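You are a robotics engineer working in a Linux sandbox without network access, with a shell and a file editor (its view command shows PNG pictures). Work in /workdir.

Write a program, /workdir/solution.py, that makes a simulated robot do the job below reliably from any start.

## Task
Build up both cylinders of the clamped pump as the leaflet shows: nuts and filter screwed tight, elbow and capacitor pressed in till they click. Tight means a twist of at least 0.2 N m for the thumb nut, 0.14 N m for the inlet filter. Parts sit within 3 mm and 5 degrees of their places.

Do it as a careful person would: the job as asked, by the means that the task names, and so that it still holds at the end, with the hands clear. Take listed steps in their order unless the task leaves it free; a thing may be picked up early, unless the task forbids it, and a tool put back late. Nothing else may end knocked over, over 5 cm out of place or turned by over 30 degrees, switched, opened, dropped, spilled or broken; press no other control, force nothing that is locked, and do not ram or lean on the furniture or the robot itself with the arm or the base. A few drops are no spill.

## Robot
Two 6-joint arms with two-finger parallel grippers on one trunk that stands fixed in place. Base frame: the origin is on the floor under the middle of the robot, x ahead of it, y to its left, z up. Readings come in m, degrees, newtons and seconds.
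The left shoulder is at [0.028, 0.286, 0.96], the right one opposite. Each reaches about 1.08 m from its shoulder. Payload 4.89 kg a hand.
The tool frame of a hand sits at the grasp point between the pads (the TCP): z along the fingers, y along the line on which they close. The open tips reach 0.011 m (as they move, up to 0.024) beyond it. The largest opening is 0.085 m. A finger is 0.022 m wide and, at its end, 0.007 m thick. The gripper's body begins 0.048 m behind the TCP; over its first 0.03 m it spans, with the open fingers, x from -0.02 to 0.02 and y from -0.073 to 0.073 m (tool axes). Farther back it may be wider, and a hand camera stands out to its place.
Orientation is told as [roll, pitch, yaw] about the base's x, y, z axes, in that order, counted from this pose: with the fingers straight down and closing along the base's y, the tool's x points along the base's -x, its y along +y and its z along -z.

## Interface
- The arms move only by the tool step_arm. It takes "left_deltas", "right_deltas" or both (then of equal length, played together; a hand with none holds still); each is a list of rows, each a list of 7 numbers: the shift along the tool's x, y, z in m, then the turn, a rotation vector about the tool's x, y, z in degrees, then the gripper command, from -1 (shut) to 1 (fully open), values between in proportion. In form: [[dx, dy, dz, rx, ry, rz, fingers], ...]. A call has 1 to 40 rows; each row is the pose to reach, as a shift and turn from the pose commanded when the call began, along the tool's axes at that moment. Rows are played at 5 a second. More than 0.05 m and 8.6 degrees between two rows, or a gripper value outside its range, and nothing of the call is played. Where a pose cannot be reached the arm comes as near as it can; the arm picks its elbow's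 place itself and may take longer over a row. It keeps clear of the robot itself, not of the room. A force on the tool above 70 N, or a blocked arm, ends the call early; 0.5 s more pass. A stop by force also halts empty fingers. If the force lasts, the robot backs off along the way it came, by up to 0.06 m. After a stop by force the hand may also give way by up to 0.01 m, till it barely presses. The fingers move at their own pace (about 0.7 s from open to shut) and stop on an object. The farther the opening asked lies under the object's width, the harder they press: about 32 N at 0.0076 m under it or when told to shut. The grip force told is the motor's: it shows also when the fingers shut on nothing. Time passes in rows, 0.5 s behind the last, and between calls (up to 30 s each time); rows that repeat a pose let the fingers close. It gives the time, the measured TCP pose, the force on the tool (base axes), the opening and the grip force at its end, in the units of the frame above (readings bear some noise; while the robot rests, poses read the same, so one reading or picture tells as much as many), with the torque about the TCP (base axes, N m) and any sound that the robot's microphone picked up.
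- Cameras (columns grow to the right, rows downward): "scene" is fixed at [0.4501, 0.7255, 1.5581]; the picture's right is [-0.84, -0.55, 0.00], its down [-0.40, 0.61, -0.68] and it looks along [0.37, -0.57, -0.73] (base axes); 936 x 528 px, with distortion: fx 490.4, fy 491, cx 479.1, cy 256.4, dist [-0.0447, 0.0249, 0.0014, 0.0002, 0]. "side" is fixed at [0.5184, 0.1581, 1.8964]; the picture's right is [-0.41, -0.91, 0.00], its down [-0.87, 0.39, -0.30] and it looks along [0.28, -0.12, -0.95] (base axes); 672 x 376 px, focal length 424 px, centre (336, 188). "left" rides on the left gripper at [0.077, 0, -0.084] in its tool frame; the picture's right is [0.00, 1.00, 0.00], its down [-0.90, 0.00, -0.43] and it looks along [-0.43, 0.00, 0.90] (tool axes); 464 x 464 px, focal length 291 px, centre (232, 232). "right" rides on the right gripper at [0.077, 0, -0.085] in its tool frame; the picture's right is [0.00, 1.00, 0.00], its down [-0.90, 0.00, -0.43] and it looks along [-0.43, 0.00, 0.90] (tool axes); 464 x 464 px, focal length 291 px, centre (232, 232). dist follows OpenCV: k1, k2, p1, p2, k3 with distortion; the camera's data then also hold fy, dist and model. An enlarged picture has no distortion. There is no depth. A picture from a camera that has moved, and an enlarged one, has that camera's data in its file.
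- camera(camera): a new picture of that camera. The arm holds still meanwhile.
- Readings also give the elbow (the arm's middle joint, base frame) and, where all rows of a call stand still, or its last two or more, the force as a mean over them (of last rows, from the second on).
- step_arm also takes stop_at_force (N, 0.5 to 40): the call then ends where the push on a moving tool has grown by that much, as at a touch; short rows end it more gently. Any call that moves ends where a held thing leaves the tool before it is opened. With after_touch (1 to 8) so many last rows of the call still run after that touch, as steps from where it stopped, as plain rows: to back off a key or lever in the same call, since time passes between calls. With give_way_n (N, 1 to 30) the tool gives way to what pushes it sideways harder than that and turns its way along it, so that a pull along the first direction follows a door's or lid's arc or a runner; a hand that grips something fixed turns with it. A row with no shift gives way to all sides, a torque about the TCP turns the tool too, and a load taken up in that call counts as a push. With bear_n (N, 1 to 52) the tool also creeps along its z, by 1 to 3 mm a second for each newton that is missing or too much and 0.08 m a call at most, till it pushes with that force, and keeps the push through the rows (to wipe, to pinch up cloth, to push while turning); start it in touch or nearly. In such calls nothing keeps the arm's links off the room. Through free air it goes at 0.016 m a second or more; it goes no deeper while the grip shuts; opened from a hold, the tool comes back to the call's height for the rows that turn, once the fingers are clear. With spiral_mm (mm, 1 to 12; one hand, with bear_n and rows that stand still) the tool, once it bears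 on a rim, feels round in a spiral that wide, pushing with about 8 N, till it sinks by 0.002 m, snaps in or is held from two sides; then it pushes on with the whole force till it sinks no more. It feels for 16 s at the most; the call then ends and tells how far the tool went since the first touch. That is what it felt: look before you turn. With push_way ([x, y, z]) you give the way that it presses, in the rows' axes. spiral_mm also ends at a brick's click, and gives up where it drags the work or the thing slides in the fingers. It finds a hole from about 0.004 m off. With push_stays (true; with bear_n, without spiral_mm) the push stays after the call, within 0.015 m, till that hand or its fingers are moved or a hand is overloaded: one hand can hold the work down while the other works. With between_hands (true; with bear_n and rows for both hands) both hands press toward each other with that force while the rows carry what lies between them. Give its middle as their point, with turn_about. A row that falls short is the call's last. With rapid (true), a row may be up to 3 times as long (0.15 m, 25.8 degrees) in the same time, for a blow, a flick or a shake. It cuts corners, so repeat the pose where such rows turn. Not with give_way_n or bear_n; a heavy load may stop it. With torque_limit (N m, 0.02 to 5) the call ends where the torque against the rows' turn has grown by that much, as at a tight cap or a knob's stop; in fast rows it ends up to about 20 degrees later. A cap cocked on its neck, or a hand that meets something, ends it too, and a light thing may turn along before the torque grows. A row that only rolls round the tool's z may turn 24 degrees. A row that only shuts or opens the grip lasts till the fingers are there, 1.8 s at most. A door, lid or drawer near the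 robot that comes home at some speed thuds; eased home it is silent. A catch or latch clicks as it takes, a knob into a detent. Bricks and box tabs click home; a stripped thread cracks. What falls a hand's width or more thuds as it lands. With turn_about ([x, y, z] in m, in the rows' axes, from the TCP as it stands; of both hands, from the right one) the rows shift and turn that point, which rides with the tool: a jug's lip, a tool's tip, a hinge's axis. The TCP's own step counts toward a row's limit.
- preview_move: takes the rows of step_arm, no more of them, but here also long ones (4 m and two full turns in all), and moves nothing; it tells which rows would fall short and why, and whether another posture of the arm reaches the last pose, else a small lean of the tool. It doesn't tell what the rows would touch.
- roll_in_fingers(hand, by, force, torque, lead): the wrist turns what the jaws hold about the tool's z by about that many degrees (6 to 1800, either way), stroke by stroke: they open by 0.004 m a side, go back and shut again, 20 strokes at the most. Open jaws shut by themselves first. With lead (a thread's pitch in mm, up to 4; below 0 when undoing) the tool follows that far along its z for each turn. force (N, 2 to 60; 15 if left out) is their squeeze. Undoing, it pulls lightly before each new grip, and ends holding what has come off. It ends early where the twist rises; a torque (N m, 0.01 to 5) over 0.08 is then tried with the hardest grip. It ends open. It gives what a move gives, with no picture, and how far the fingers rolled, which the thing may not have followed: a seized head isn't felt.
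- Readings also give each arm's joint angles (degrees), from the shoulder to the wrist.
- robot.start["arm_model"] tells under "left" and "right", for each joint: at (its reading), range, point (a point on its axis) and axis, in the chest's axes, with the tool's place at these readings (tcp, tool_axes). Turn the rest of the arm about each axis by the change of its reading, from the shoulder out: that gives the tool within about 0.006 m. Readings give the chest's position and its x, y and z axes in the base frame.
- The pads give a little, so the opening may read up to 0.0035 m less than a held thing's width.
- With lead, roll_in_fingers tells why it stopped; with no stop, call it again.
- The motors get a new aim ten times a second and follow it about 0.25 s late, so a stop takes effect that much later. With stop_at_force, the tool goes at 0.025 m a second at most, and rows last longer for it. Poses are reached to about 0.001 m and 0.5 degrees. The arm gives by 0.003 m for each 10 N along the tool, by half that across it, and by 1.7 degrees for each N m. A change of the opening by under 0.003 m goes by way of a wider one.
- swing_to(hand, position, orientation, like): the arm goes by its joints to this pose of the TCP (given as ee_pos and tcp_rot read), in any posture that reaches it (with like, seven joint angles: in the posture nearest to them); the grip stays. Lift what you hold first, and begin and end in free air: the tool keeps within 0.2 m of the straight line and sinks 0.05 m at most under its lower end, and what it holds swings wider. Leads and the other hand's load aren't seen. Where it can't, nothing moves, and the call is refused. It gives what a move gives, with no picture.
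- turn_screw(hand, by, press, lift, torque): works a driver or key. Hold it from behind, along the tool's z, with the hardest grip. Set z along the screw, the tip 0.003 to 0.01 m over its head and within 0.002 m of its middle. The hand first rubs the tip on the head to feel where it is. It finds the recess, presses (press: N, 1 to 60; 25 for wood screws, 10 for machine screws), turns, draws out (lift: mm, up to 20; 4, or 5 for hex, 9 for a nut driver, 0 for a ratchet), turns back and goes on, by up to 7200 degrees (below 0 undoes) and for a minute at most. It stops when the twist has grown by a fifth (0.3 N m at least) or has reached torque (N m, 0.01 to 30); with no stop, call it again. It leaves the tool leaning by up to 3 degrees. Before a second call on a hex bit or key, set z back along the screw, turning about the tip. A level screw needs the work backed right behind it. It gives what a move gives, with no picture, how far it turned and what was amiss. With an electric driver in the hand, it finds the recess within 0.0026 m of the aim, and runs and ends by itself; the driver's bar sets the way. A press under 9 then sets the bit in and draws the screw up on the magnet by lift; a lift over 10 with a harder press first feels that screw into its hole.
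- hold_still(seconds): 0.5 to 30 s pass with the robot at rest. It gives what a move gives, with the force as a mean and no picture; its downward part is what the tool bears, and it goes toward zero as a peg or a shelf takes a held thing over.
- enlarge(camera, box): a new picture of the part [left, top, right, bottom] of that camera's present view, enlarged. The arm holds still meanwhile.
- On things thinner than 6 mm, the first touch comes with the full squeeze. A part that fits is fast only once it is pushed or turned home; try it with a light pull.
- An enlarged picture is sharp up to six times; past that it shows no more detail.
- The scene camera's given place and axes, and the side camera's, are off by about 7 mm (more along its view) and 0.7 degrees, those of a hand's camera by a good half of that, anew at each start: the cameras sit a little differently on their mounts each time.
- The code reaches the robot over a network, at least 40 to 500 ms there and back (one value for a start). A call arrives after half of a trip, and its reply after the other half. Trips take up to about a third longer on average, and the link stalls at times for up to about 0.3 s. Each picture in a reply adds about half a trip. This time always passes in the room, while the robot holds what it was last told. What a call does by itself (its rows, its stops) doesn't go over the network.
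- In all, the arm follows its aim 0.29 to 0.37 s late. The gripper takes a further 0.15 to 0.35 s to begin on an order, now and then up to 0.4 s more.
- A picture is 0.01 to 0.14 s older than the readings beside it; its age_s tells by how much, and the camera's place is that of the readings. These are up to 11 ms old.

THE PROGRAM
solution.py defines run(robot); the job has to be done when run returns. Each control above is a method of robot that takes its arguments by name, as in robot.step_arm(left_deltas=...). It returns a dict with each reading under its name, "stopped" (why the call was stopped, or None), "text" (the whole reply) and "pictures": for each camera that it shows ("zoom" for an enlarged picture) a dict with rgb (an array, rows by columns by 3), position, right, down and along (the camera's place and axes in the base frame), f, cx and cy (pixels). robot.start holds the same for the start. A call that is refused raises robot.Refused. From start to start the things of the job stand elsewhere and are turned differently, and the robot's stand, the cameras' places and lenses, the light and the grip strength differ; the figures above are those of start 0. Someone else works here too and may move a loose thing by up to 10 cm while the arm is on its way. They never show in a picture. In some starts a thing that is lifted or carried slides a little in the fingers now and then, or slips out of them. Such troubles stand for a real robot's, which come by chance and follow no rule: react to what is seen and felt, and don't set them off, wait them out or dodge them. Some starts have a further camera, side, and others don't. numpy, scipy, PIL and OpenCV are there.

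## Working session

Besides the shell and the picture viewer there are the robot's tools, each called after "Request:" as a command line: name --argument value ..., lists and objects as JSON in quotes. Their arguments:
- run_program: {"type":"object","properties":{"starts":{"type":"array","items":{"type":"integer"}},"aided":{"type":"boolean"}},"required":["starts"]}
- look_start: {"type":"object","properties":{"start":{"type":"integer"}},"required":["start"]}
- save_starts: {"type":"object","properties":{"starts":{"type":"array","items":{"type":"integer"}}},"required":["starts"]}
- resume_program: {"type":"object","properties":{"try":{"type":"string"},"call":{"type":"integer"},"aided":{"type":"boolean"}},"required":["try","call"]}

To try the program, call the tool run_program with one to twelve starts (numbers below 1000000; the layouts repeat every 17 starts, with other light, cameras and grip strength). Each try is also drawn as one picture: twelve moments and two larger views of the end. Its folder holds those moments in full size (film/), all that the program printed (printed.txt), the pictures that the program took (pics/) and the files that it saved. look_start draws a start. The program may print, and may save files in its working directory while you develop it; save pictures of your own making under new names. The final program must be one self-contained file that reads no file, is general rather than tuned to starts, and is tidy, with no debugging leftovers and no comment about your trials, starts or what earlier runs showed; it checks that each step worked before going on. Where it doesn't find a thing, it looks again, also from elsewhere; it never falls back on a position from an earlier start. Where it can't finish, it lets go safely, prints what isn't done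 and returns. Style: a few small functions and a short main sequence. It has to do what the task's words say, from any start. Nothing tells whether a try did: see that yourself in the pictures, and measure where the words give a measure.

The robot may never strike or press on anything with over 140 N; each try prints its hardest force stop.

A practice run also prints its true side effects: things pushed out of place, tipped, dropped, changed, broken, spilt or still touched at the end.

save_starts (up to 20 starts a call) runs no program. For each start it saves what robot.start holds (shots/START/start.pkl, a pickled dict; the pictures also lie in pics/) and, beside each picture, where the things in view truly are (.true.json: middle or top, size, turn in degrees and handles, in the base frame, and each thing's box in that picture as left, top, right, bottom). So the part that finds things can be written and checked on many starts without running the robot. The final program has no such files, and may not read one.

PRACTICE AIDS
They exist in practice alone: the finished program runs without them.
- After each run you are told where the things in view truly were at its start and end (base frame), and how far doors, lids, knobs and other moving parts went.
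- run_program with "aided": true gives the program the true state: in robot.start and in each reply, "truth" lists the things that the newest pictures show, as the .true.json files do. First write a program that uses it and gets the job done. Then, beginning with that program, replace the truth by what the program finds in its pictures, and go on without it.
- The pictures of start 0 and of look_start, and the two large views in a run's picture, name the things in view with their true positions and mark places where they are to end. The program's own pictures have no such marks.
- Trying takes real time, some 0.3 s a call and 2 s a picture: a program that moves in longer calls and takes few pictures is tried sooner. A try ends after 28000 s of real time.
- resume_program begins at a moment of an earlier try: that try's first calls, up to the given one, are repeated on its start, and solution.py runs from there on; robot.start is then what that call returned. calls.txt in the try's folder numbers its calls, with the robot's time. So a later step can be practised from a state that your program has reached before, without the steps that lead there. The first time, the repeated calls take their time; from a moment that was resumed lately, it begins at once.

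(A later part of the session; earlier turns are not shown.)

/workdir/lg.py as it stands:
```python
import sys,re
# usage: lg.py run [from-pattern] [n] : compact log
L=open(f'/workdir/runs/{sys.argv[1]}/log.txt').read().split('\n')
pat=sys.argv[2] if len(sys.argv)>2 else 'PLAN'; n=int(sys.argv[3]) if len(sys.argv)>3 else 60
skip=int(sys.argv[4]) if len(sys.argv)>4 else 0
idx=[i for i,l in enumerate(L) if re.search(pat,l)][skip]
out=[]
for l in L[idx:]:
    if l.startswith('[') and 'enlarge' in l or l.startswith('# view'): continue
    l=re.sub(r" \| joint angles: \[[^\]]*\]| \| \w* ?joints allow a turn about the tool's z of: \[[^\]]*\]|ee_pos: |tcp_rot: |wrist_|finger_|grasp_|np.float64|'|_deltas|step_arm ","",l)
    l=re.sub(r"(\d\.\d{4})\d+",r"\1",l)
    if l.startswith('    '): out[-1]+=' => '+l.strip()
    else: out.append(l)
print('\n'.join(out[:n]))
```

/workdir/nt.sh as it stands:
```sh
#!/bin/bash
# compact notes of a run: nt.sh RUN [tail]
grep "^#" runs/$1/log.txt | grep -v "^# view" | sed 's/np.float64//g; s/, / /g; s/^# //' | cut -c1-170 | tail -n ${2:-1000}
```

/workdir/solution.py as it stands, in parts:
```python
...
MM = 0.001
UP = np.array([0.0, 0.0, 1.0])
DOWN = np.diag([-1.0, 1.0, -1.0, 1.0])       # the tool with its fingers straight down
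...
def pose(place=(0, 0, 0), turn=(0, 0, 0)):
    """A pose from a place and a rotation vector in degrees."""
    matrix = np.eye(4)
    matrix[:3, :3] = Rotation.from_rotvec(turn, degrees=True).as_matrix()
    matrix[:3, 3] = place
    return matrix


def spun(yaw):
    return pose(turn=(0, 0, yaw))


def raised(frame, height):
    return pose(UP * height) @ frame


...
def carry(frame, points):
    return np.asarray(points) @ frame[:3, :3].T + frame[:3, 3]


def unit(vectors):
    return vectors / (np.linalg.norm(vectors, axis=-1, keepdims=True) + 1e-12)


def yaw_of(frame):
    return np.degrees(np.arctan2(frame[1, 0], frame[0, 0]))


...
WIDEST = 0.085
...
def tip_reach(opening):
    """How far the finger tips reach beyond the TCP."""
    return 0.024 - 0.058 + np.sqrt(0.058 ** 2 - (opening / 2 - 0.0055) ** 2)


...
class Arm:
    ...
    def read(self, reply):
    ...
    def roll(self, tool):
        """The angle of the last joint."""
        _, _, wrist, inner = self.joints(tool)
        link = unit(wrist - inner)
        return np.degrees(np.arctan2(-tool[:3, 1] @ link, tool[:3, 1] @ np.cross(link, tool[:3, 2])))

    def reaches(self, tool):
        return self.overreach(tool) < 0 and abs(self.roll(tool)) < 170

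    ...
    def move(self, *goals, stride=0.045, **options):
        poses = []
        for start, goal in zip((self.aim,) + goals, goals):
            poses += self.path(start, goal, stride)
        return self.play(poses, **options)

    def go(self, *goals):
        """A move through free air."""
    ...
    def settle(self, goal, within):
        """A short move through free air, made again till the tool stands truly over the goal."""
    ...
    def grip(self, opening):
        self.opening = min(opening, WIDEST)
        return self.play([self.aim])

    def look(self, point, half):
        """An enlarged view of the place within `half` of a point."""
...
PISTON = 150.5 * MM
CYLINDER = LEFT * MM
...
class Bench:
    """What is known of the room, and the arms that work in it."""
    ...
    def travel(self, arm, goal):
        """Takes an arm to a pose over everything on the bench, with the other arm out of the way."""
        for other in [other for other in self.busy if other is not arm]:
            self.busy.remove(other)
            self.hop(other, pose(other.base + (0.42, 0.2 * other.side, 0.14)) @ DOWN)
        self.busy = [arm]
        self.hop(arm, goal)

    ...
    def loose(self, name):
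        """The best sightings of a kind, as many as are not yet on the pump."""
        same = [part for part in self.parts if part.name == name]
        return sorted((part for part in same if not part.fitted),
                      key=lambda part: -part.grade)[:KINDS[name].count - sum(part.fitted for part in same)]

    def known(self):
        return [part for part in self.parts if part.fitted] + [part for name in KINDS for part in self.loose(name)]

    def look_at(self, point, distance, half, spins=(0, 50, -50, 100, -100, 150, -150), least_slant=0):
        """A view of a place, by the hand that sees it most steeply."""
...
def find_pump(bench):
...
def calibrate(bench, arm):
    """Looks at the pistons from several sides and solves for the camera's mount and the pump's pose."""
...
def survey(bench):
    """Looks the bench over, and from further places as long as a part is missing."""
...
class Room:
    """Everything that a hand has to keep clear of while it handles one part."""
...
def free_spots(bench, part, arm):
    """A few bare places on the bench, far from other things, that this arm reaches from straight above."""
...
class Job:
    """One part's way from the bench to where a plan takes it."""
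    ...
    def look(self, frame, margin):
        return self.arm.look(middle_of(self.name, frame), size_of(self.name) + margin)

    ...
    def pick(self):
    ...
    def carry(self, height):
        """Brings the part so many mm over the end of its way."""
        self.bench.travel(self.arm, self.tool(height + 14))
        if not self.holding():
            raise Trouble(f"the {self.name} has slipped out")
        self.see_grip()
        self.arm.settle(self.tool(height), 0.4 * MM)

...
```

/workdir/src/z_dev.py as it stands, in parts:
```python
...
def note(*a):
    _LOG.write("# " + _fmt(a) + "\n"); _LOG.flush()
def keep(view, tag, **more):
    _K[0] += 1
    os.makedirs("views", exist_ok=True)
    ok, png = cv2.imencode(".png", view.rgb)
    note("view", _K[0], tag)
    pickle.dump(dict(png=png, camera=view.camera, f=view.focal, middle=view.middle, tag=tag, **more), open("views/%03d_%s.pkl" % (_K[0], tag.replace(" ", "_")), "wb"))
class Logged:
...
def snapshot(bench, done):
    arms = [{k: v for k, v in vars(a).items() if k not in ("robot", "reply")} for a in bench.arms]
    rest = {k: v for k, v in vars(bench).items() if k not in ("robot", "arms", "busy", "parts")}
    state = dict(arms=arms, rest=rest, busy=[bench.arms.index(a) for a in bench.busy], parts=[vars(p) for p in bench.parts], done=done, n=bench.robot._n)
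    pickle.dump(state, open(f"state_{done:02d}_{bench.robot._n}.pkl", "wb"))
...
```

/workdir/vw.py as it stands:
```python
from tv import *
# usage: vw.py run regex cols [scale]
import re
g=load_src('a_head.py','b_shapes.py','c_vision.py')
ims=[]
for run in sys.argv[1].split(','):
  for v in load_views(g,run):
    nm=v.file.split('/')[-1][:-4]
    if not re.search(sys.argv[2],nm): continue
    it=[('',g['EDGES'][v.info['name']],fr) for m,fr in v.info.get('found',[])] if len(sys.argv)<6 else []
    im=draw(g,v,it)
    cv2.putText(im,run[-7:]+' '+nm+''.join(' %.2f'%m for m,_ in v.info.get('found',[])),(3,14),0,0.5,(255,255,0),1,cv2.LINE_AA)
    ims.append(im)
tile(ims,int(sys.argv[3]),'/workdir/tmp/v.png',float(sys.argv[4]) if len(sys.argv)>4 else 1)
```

View /workdir/tmp/v.png

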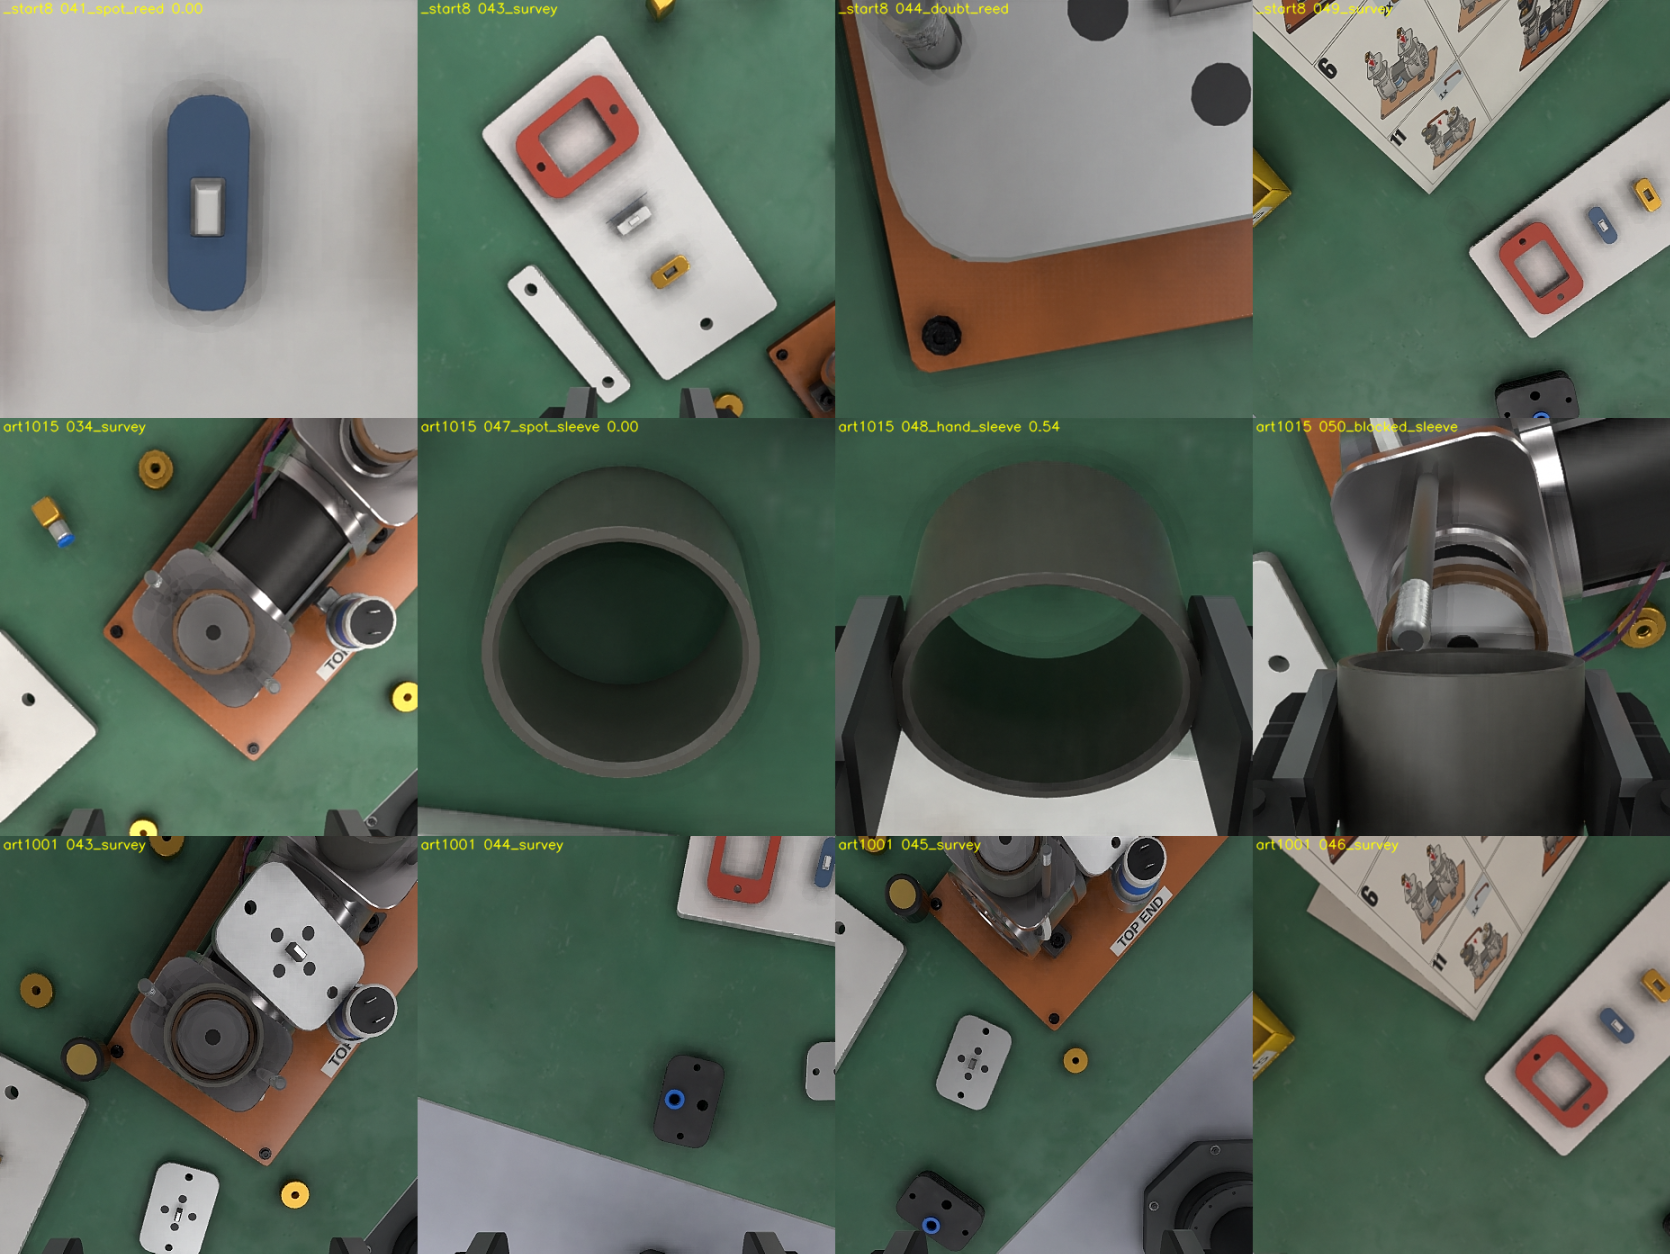

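```bash
cd /workdir && python lg.py 017_start1015 "PLAN sleeve left" 19 | cut -c1-260; for r in 0 8 5 9 1001 1015; do ./nt.sh 017_start$r | grep -E "^(pump|calibrate|PLAN.*STAGE|TROUBLE.*not where)" | cut -c1-150; done;  python vw.py 017_start1015 "04[89]|05[12]" 4 0.9 
```

```text
# PLAN sleeve left 0.6 seat lean [0.0, -7.0, 0.0] [0.76, 0.241, 0.721] 320.2
[155] {right: 18 rows, last [0.4635, -0.531, -0.1296, 0.2094, -0.0285, 15.1477, 0.3647]} => clock: 387.7 | [0.4794, -0.6206, 1.1002] | [0.0, 0.0, 0.2] | force: [-0.2, -0.3, 0.4] | torque: [-0.01, 0.0, 0.0] | gap: 0.0578 | force: 0.0
[156] {left: 15 rows, last [-0.2793, -0.379, 0.2482, -0.056, -7.0501, -0.0968, 0.3647]} => clock: 391.7 | [0.7593, 0.2424, 0.8506] | [0.0, -6.8, 0.2] | force: [0.3, -0.4, 0.5] | torque: [0.02, -0.02, -0.03] | gap: 0.0582 | force: 0.0
# find sleeve ((1.0), [-1.0, -0.9, -0.1], (90.0))
[158] {left: 7 rows, last [0.009, -0.0013, 0.0643, 0.012, -0.0999, 0.0993, 0.3647]} => clock: 394.2 | [0.7568, 0.2397, 0.786] | [0.0, -6.8, -0.3] | force: [0.0, -0.2, 0.3] | torque: [0.02, -0.02, 0.01] | gap: 0.0582 | force: 0.0
[159] {left: 9 rows, last [0.0023, 0.0001, 0.0246, -0.0, 0.0, -0.0, 0.3647], stop_at_force: 5} => clock: 396.8 | [0.7581, 0.2393, 0.7607] | [0.0, -6.8, -0.3] | force: [0.0, 0.5, 0.1] | torque: [0.02, 0.01, -0.04] | gap: 0.0582 | force: 0.1
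[160] {left: 1 rows, last [-0.0, 0.0, -0.0, -0.0, -0.0, 0.0, 0.3647]} => clock: 397.9 | [0.7581, 0.2393, 0.7608] | [0.0, -6.8, -0.3] | force: [0.3, 0.2, 0.6] | mean force: [-0.16, 0.23, 0.02] | torque: [-0.02, 0.04, -0.01] | gap: 0.0582 | force: 0.0
[161] {left: 1 rows, last [0.0005, 0.0005, -0.0006, -0.0, 0.0, -0.0, 0.3647]} => clock: 398.9 | [0.7565, 0.2397, 0.7619] | [0.0, -6.8, -0.3] | force: [-0.7, 0.0, -0.6] | torque: [-0.03, -0.01, 0.01] | gap: 0.0582 | force: 0.1
[162] {left: 1 rows, last [-0.0009, 0.0001, 0.0007, -0.0, 0.0, -0.0, 0.3647]} => clock: 399.9 | [0.7576, 0.2403, 0.7608] | [0.0, -6.8, -0.3] | force: [0.1, 0.1, 0.0] | torque: [0.01, 0.01, 0.02] | gap: 0.0582 | force: 0.1
[163] {left: 1 rows, last [-0.0, 0.0, -0.0, -0.0, -0.0, 0.0, -1.0]} => clock: 402.1 | [0.7581, 0.2403, 0.7612] | [-0.2, -6.9, -0.3] | force: [0.6, 0.5, -0.4] | mean force: [-0.23, -0.2, 0.18] | torque: [0.0, 0.03, 0.02] | gap: 0.0501 | force: 37.4
[164] {left: 3 rows, last [-0.0024, -0.0005, -0.0204, -0.0, 0.0, -0.0, -1.0]} => clock: 403.5 | [0.7571, 0.2399, 0.7816] | [-0.2, -6.9, -0.3] | force: [0.3, -0.4, -0.9] | torque: [0.0, 0.02, 0.02] | gap: 0.0501 | force: 38.0
# in hand sleeve [0.47, 0.74] [-0.2, 2.4, 1.6, 3.8, -0.1, -0.0]
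[166] {left: 2 rows, last [-0.0085, -0.0, -0.0695, -0.0, -0.0, 0.0, -1.0]} => clock: 405.9 | [0.7579, 0.2401, 0.8501] | [-0.2, -6.9, -0.3] | force: [-0.3, 0.1, 0.0] | torque: [-0.03, -0.01, 0.02] | gap: 0.0501 | force: 37.2
[167] {left: 15 rows, last [-0.0413, -0.3557, -0.0713, 1.1269, 3.7444, 14.7055, -1.0]} => clock: 409.8 | [0.7904, -0.1161, 0.9272] | [-0.1, -3.2, -14.9] | force: [2.3, -0.4, 1.3] | torque: [0.0, 0.03, 0.0] | gap: 0.0495 | force: 37.8
# in hand sleeve [0.13, 0.09] [-0.2, 0.3, 0.2, -1.2, -0.0, 0.0]
[169] {left: 2 rows, last [0.0023, -0.0003, 0.0141, -0.1293, -1.1727, 0.0075, -1.0]} => clock: 411.3 | [0.7901, -0.1152, 0.9214] | [0.1, -4.8, -14.8] | force: [6.6, -0.5, 15.2] | torque: [0.02, 0.03, 0.01] | gap: 0.0495 | force: 37.9
[170] {left: 1 rows, last [0.0027, -0.0012, 0.0081, 0.0, 0.0, -0.0, -1.0]} => clock: 412.3 | [0.7896, -0.1154, 0.9212] | [0.3, -5.7, -14.7] | force: [11.9, 0.9, 26.2] | torque: [0.08, -0.24, 0.02] | gap: 0.0495 | force: 38.1
[171] {left: 1 rows, last [0.0023, -0.0009, 0.0079, 0.0, 0.0, -0.0, -1.0]} => clock: 413.3 | [0.7848, -0.1152, 0.9091] | [0.3, -5.0, -14.8] | force: [6.1, 1.7, 20.8] | torque: [0.1, -0.04, 0.04] | gap: 0.0495 | force: 36.6
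[172] {left: 1 rows, last [-0.0033, 0.0002, -0.0038, 0.0, 0.0, -0.0, -1.0]} => clock: 414.3 | [0.7851, -0.116, 0.909] | [0.5, -4.4, -14.8] | force: [-1.1, 5.6, 16.9] | torque: [0.21, 0.08, 0.0] | gap: 0.0495 | force: 36.7
calibrate left 6 rms 0.0971 max 0.2472 [-2.8259 0.9004 -3.6956 -0.0015 -0.5796 -0.1394 5.7367 -1.9785 1.8719 -0.0639]
pump left [0.7901 0.0 0.7194] 0.021 32.9
calibrate right 6 rms 0.1521 max 0.4979 [-1.6314 -1.8698 -7.6625 -0.2645 -0.2129 0.3083 5.5813 -1.8587 2.4021 0.0255]
pump right [0.7899 0.0001 0.72] 0.1104 60.9
calibrate left 6 rms 0.0968 max 0.2493 [2.5348 -6.4155 2.0658 -0.3353 0.0715 0.0115 -4.5986 -1.8914 -1.4946 -0.0198]
pump left [0.7401 -0.0999 0.7205] 0.0381 29.0
calibrate right 6 rms 0.0968 max 0.3159 [-3.2969 3.2943 4.2366 0.6147 -0.2195 -0.436 -4.9299 -1.8999 -0.4002 -0.074]
pump right [0.7397 -0.0999 0.7216] -0.0162 53.0
calibrate left 6 rms 0.1344 max 0.4283 [-2.7194 -3.4504 1.0881 -0.0908 0.4291 0.3028 0.867 -2.8217 -0.7831 -0.2261]
pump left [0.79 -0.1006 0.7203] -0.1106 30.4
calibrate right 6 rms 0.0297 max 0.1129 [2.5025 -1.5998 5.6446 0.1863 0.1983 0.3066 0.8497 -2.5472 -0.7957 -0.091]
pump right [0.79 -0.1003 0.7203] 0.0245 53.6
PLAN nut right 4.6 STAGE lean [41.0 -11.0 0.0] [0.983 -0.063 0.72] 125.2
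PLAN nut left 1.6 STAGE lean [-14.0 -0.0 0.0] [0.892 0.022 0.72] 629.5
PLAN nut left 9.9 STAGE lean [-25.0 -25.0 0.0] [0.971 -0.062 0.72] 1134.0
PLAN filter left 1.5 STAGE lean [-10.0 -18.0 0.0] [0.951 -0.001 0.72] 1388.2
calibrate right 6 rms 0.0857 max 0.275 [1.5819 2.7418 0.7019 -0.5387 -0.0775 0.0179 5.8522 2.6869 -0.6587 -0.0593]
pump right [0.6902 -0.3501 0.7193] -0.0976 29.0
calibrate left 6 rms 0.1359 max 0.3966 [-3.6385 3.2188 -2.7354 -0.1032 -0.1044 0.1703 5.288 3.1288 1.7149 0.0419]
pump left [0.6897 -0.3496 0.7216] 0.0036 59.1
PLAN nut right 3.9 STAGE lean [-0.0 21.0 0.0] [0.771 -0.367 0.719] 126.5
calibrate left 6 rms 0.1221 max 0.4423 [1.5868 -2.3232 -0.3763 0.2546 -0.2078 0.0625 0.6584 -3.6768 0.574 -0.1705]
pump left [0.7899 -0.1499 0.7206] -0.1188 31.2
calibrate right 6 rms 0.1128 max 0.3046 [0.5818 2.2009 1.2764 0.6471 -0.2 0.3021 0.4712 -3.8777 1.4025 -0.0574]
pump right [0.7897 -0.1501 0.7214] -0.0058 56.2
PLAN nut right 6.3 STAGE lean [3.0 6.0 -0.0] [0.881 -0.091 0.721] 138.9
calibrate left 6 rms 0.114 max 0.3211 [-0.3105 -0.074 -6.3318 -0.5313 -0.0523 -0.045 1.646 1.1018 2.6102 0.0781]
pump left [0.7898 -0.0505 0.7204] -0.0238 29.2
calibrate right 6 rms 0.216 max 0.7755 [-2.3931 2.9981 0.6494 0.1388 0.4013 -0.3844 1.7747 1.2769 2.8576 0.238]
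calibrate right 7 rms 0.2076 max 0.7481 [-2.2756 2.8624 0.6434 0.1139 0.3724 -0.3908 1.8034 1.271 2.7234 0.2163]
calibrate right 8 rms 0.2146 max 0.8891 [-1.7254 2.9481 0.4333 0.1188 0.243 -0.4017 1.8087 1.2917 2.797 0.1975]
pump right [0.79 -0.0504 0.7206] 0.0956 61.6
PLAN nut right 3.5 STAGE lean [35.0 0.0 -0.0] [0.937 -0.012 0.721] 136.4
```

View /workdir/tmp/v.png

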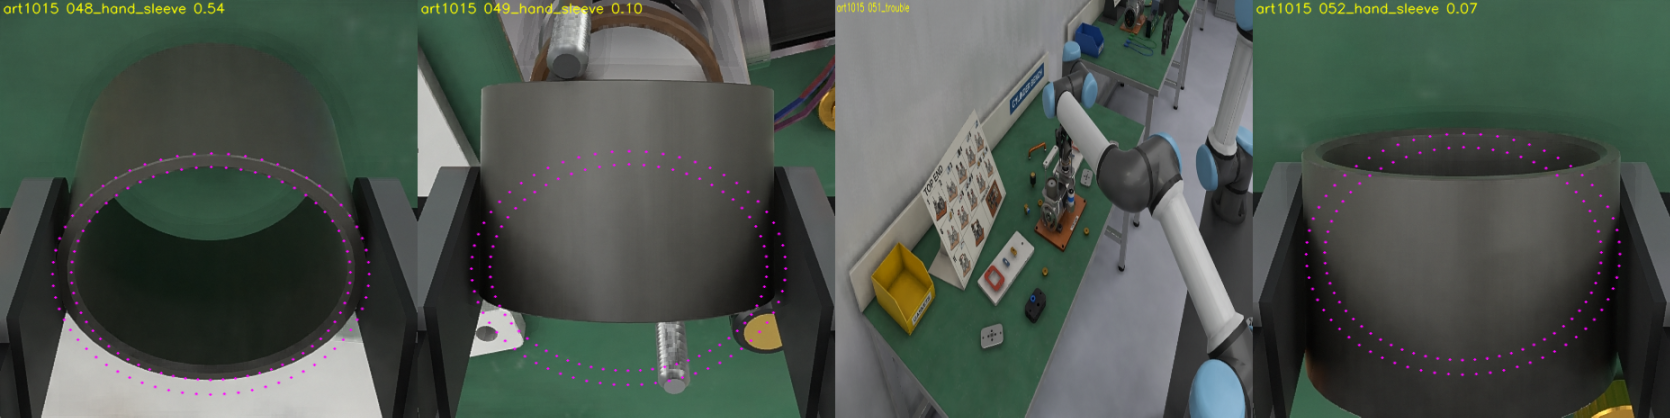

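```bash
cd /workdir && for r in 017_start5 017_start9; do grep -A1 "roll_in" runs/$r/log.txt | grep -v "^--" | grep -v "^\[" | sed 's/.*finger_gap/gap/; s/joint angles[^|]*|//; s/joints allow[^|]*|//' | cut -c1-250 | tail -5; done; python vw.py 017_start5,017_start9 "done_(elbow|filter|pipe)|hand_pipe" 4 0.9 x; ls runs/017_start5/views | tail -16
```

```text
gap: 0.0369 | grasp_force: 0.1 |  fingers rolled: 1060.0 | strokes: 7
gap: 0.0376 | grasp_force: 0.0 |  fingers rolled: 900.0 | strokes: 6
gap: 0.0367 | grasp_force: 0.0 |  fingers rolled: 140.0 | strokes: 4 | stopped: the twist at the wrist rose to the torque asked for
gap: 0.0467 | grasp_force: 0.0 |  fingers rolled: 1060.0 | strokes: 7
gap: 0.0462 | grasp_force: 0.1 |  fingers rolled: 9.0 | strokes: 2 | stopped: the twist at the wrist rose to the torque asked for
gap: 0.0376 | grasp_force: 0.0 |  fingers rolled: 1050.0 | strokes: 7
gap: 0.0376 | grasp_force: 0.1 |  fingers rolled: 900.0 | strokes: 6
gap: 0.0376 | grasp_force: 0.1 |  fingers rolled: 201.0 | strokes: 4 | stopped: the twist at the wrist rose to the torque asked for
gap: 0.0477 | grasp_force: 0.1 |  fingers rolled: 1050.0 | strokes: 7
gap: 0.0473 | grasp_force: 0.0 |  fingers rolled: 8.0 | strokes: 2 | stopped: the twist at the wrist rose to the torque asked for
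101_spot_elbow.pkl
102_hand_elbow.pkl
103_hand_elbow.pkl
104_done_elbow.pkl
105_spot_filter.pkl
106_hand_filter.pkl
107_hand_filter.pkl
108_done_filter.pkl
109_spot_filter.pkl
110_hand_filter.pkl
111_hand_filter.pkl
112_done_filter.pkl
113_spot_pipe.pkl
114_hand_pipe.pkl
115_hand_pipe.pkl
116_done_pipe.pkl
```

View /workdir/tmp/v.png

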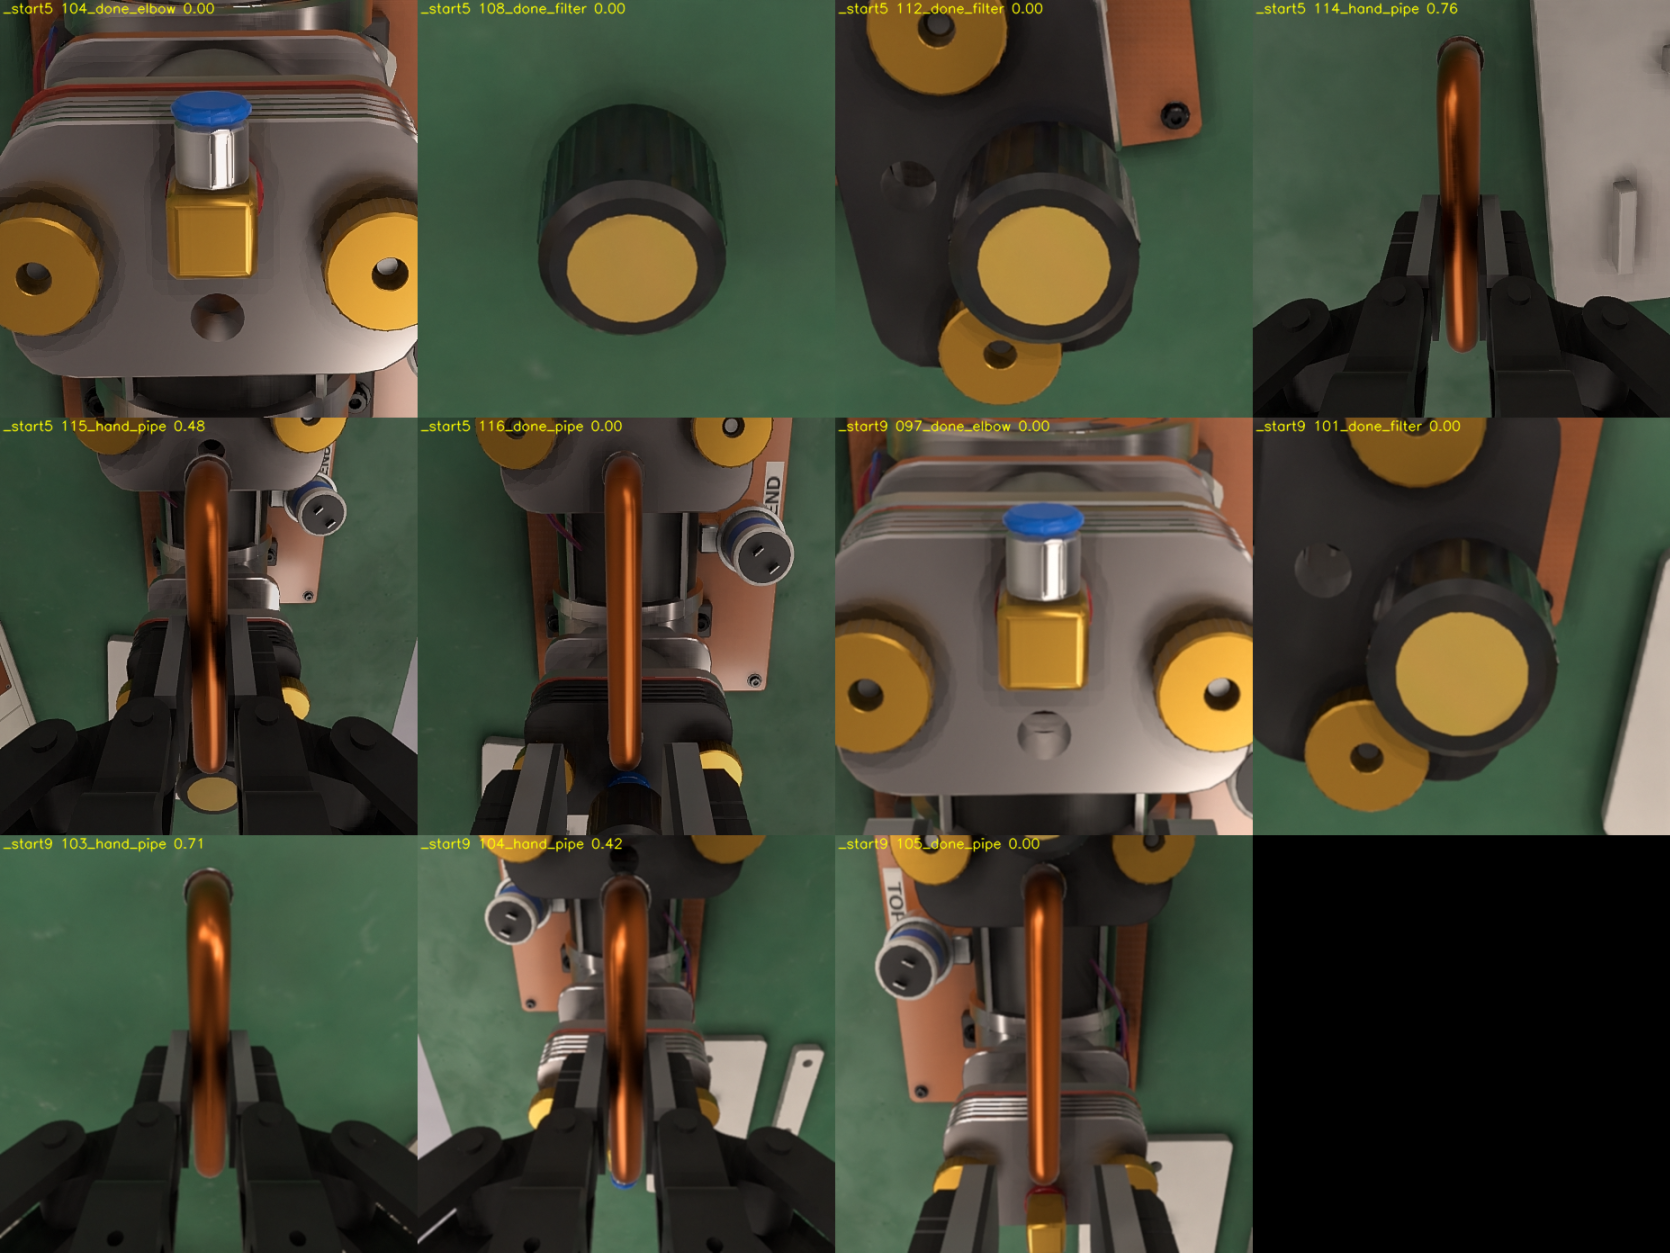

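```bash
cd /workdir && mkdir -p old && cp -r src old/src_017 && cat > tmp/x_drop.py <<'E'
def touch(bench, arm, point):
    arm.opening = 0
    tool = pose(point + UP * tip_reach(0)) @ spun(yaw_of(bench.pump)) @ DOWN
    bench.travel(arm, raised(tool, 0.06))
    arm.settle(raised(tool, 0.012), 2 * MM)
    out = []
    for stride, force in ((0.001, 3), (0.0005, 3), (0.002, 6)):
        arm.move(raised(tool, -0.01), stride=stride, stop_at_force=force)
        out.append((round((arm.now[2, 3] - tip_reach(0) - 0.72) * 1e3, 1), arm.force[2]))
        arm.move(raised(arm.aim, 0.006), stride=0.003)
    arm.go(raised(tool, 0.08))
    note("touch", arm.name, out)

def run(robot):
    robot = Logged(robot)
    rng = np.random.default_rng(int(abs(robot.start["left_ee_pos"][1]) * 1e4))
    bench = Bench(robot)
    find_pump(bench)
    for arm in sorted(bench.arms, key=lambda arm: arm not in bench.busy):
        calibrate(bench, arm)
        note("pump", arm.name, arm.pump[:3, 3], yaw_of(arm.pump))
        touch(bench, arm, carry(arm.pump, (0, arm.side * CYLINDER, PISTON)))
    bench.pump = min(bench.arms, key=lambda arm: np.linalg.norm(arm.base - bench.pump[:3, 3])).pump
    survey(bench)
    snapshot(bench, 0)
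    for arm in bench.arms:
        touch(bench, arm, next(free_spots(bench, bench.known()[0], arm)))
    for name in ["capacitor", "sleeve", "plate", "inlet head", "nut", "filter", "elbow", "keeper", "reed", "gasket", "pipe", "sleeve", "plate", "outlet head", "nut", "keeper"]:
        parts = [p for p in bench.loose(name) if not hasattr(p, "dropped")]
        if not parts:
            continue
        grips = sorted((g for p in parts for g in Room(bench, p).grips()[:1]), key=lambda g: g.cost)
        if not grips or grips[0].cost > 8:
            continue
        plan = grips[0]
        arm, part = plan.arm, plan.part
        part.dropped = True
        spot = next(free_spots(bench, part, arm))
        job = Job(bench, plan)
        try:
            job.pick()
            lean = rng.choice([0, 0, 50, -50, 75, -75])
            height = 0.2
            tools = [pose(spot + UP * height) @ spun(yaw) @ pose(turn=(lean, 0, 0)) @ plan.hold.tool for yaw in range(0, 360, 20)]
            tools = [t for t in tools if arm.reaches(t) and (t[:3, 2] @ unit((spot - arm.base) * (1, 1, 0)) > 0.6 * np.hypot(*t[:2, 2]) or not lean)]
            if not tools:
                lean = 0
                tools = [t for t in [pose(spot + UP * height) @ spun(yaw) @ plan.hold.tool for yaw in range(0, 360, 20)] if arm.reaches(t)]
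            tool = min(tools, key=lambda t: abs(arm.roll(t)))
            bench.travel(arm, tool)
            keep(job.look(arm.now @ job.held, 0.02), "held " + name, name=name, frame=arm.now @ job.held, found=[], tool=arm.now)
            arm.grip(WIDEST)
        except Trouble as trouble:
            note("TROUBLE", trouble)
            spot, lean = arm.now[:3, 3] * (1, 1, 0) + UP * bench.top, None
            arm.grip(WIDEST)
        part.frame = pose(spot)
        for k, (slant, spins) in enumerate(((0, (0, 50, -50)), (35, (40, 0, -40)))):
            view = bench.look_at(spot, 0.3, 0.125, spins=spins, least_slant=slant)
            keep(view, f"drop{k} {name}", name=name, spot=spot, lean=lean, truth=robot.truth, pump=bench.pump)
        near = [t for t in (robot.truth.get("things", []) if isinstance(robot.truth, dict) else robot.truth) if name.split()[-1] in t["name"] and np.linalg.norm(np.array(t["centre"][:2]) - spot[:2]) < 0.2]
        note("DROP", name, "lean", lean, [(np.round((np.array(t["centre"]) - spot) * 1e3).tolist(), t["tilt"]) for t in near])
E
( cat src/[a-w]_*.py src/z_dev.py tmp/x_drop.py ) > solution.py; python -c "import ast;ast.parse(open('solution.py').read())"
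```

```text
(no output)
```

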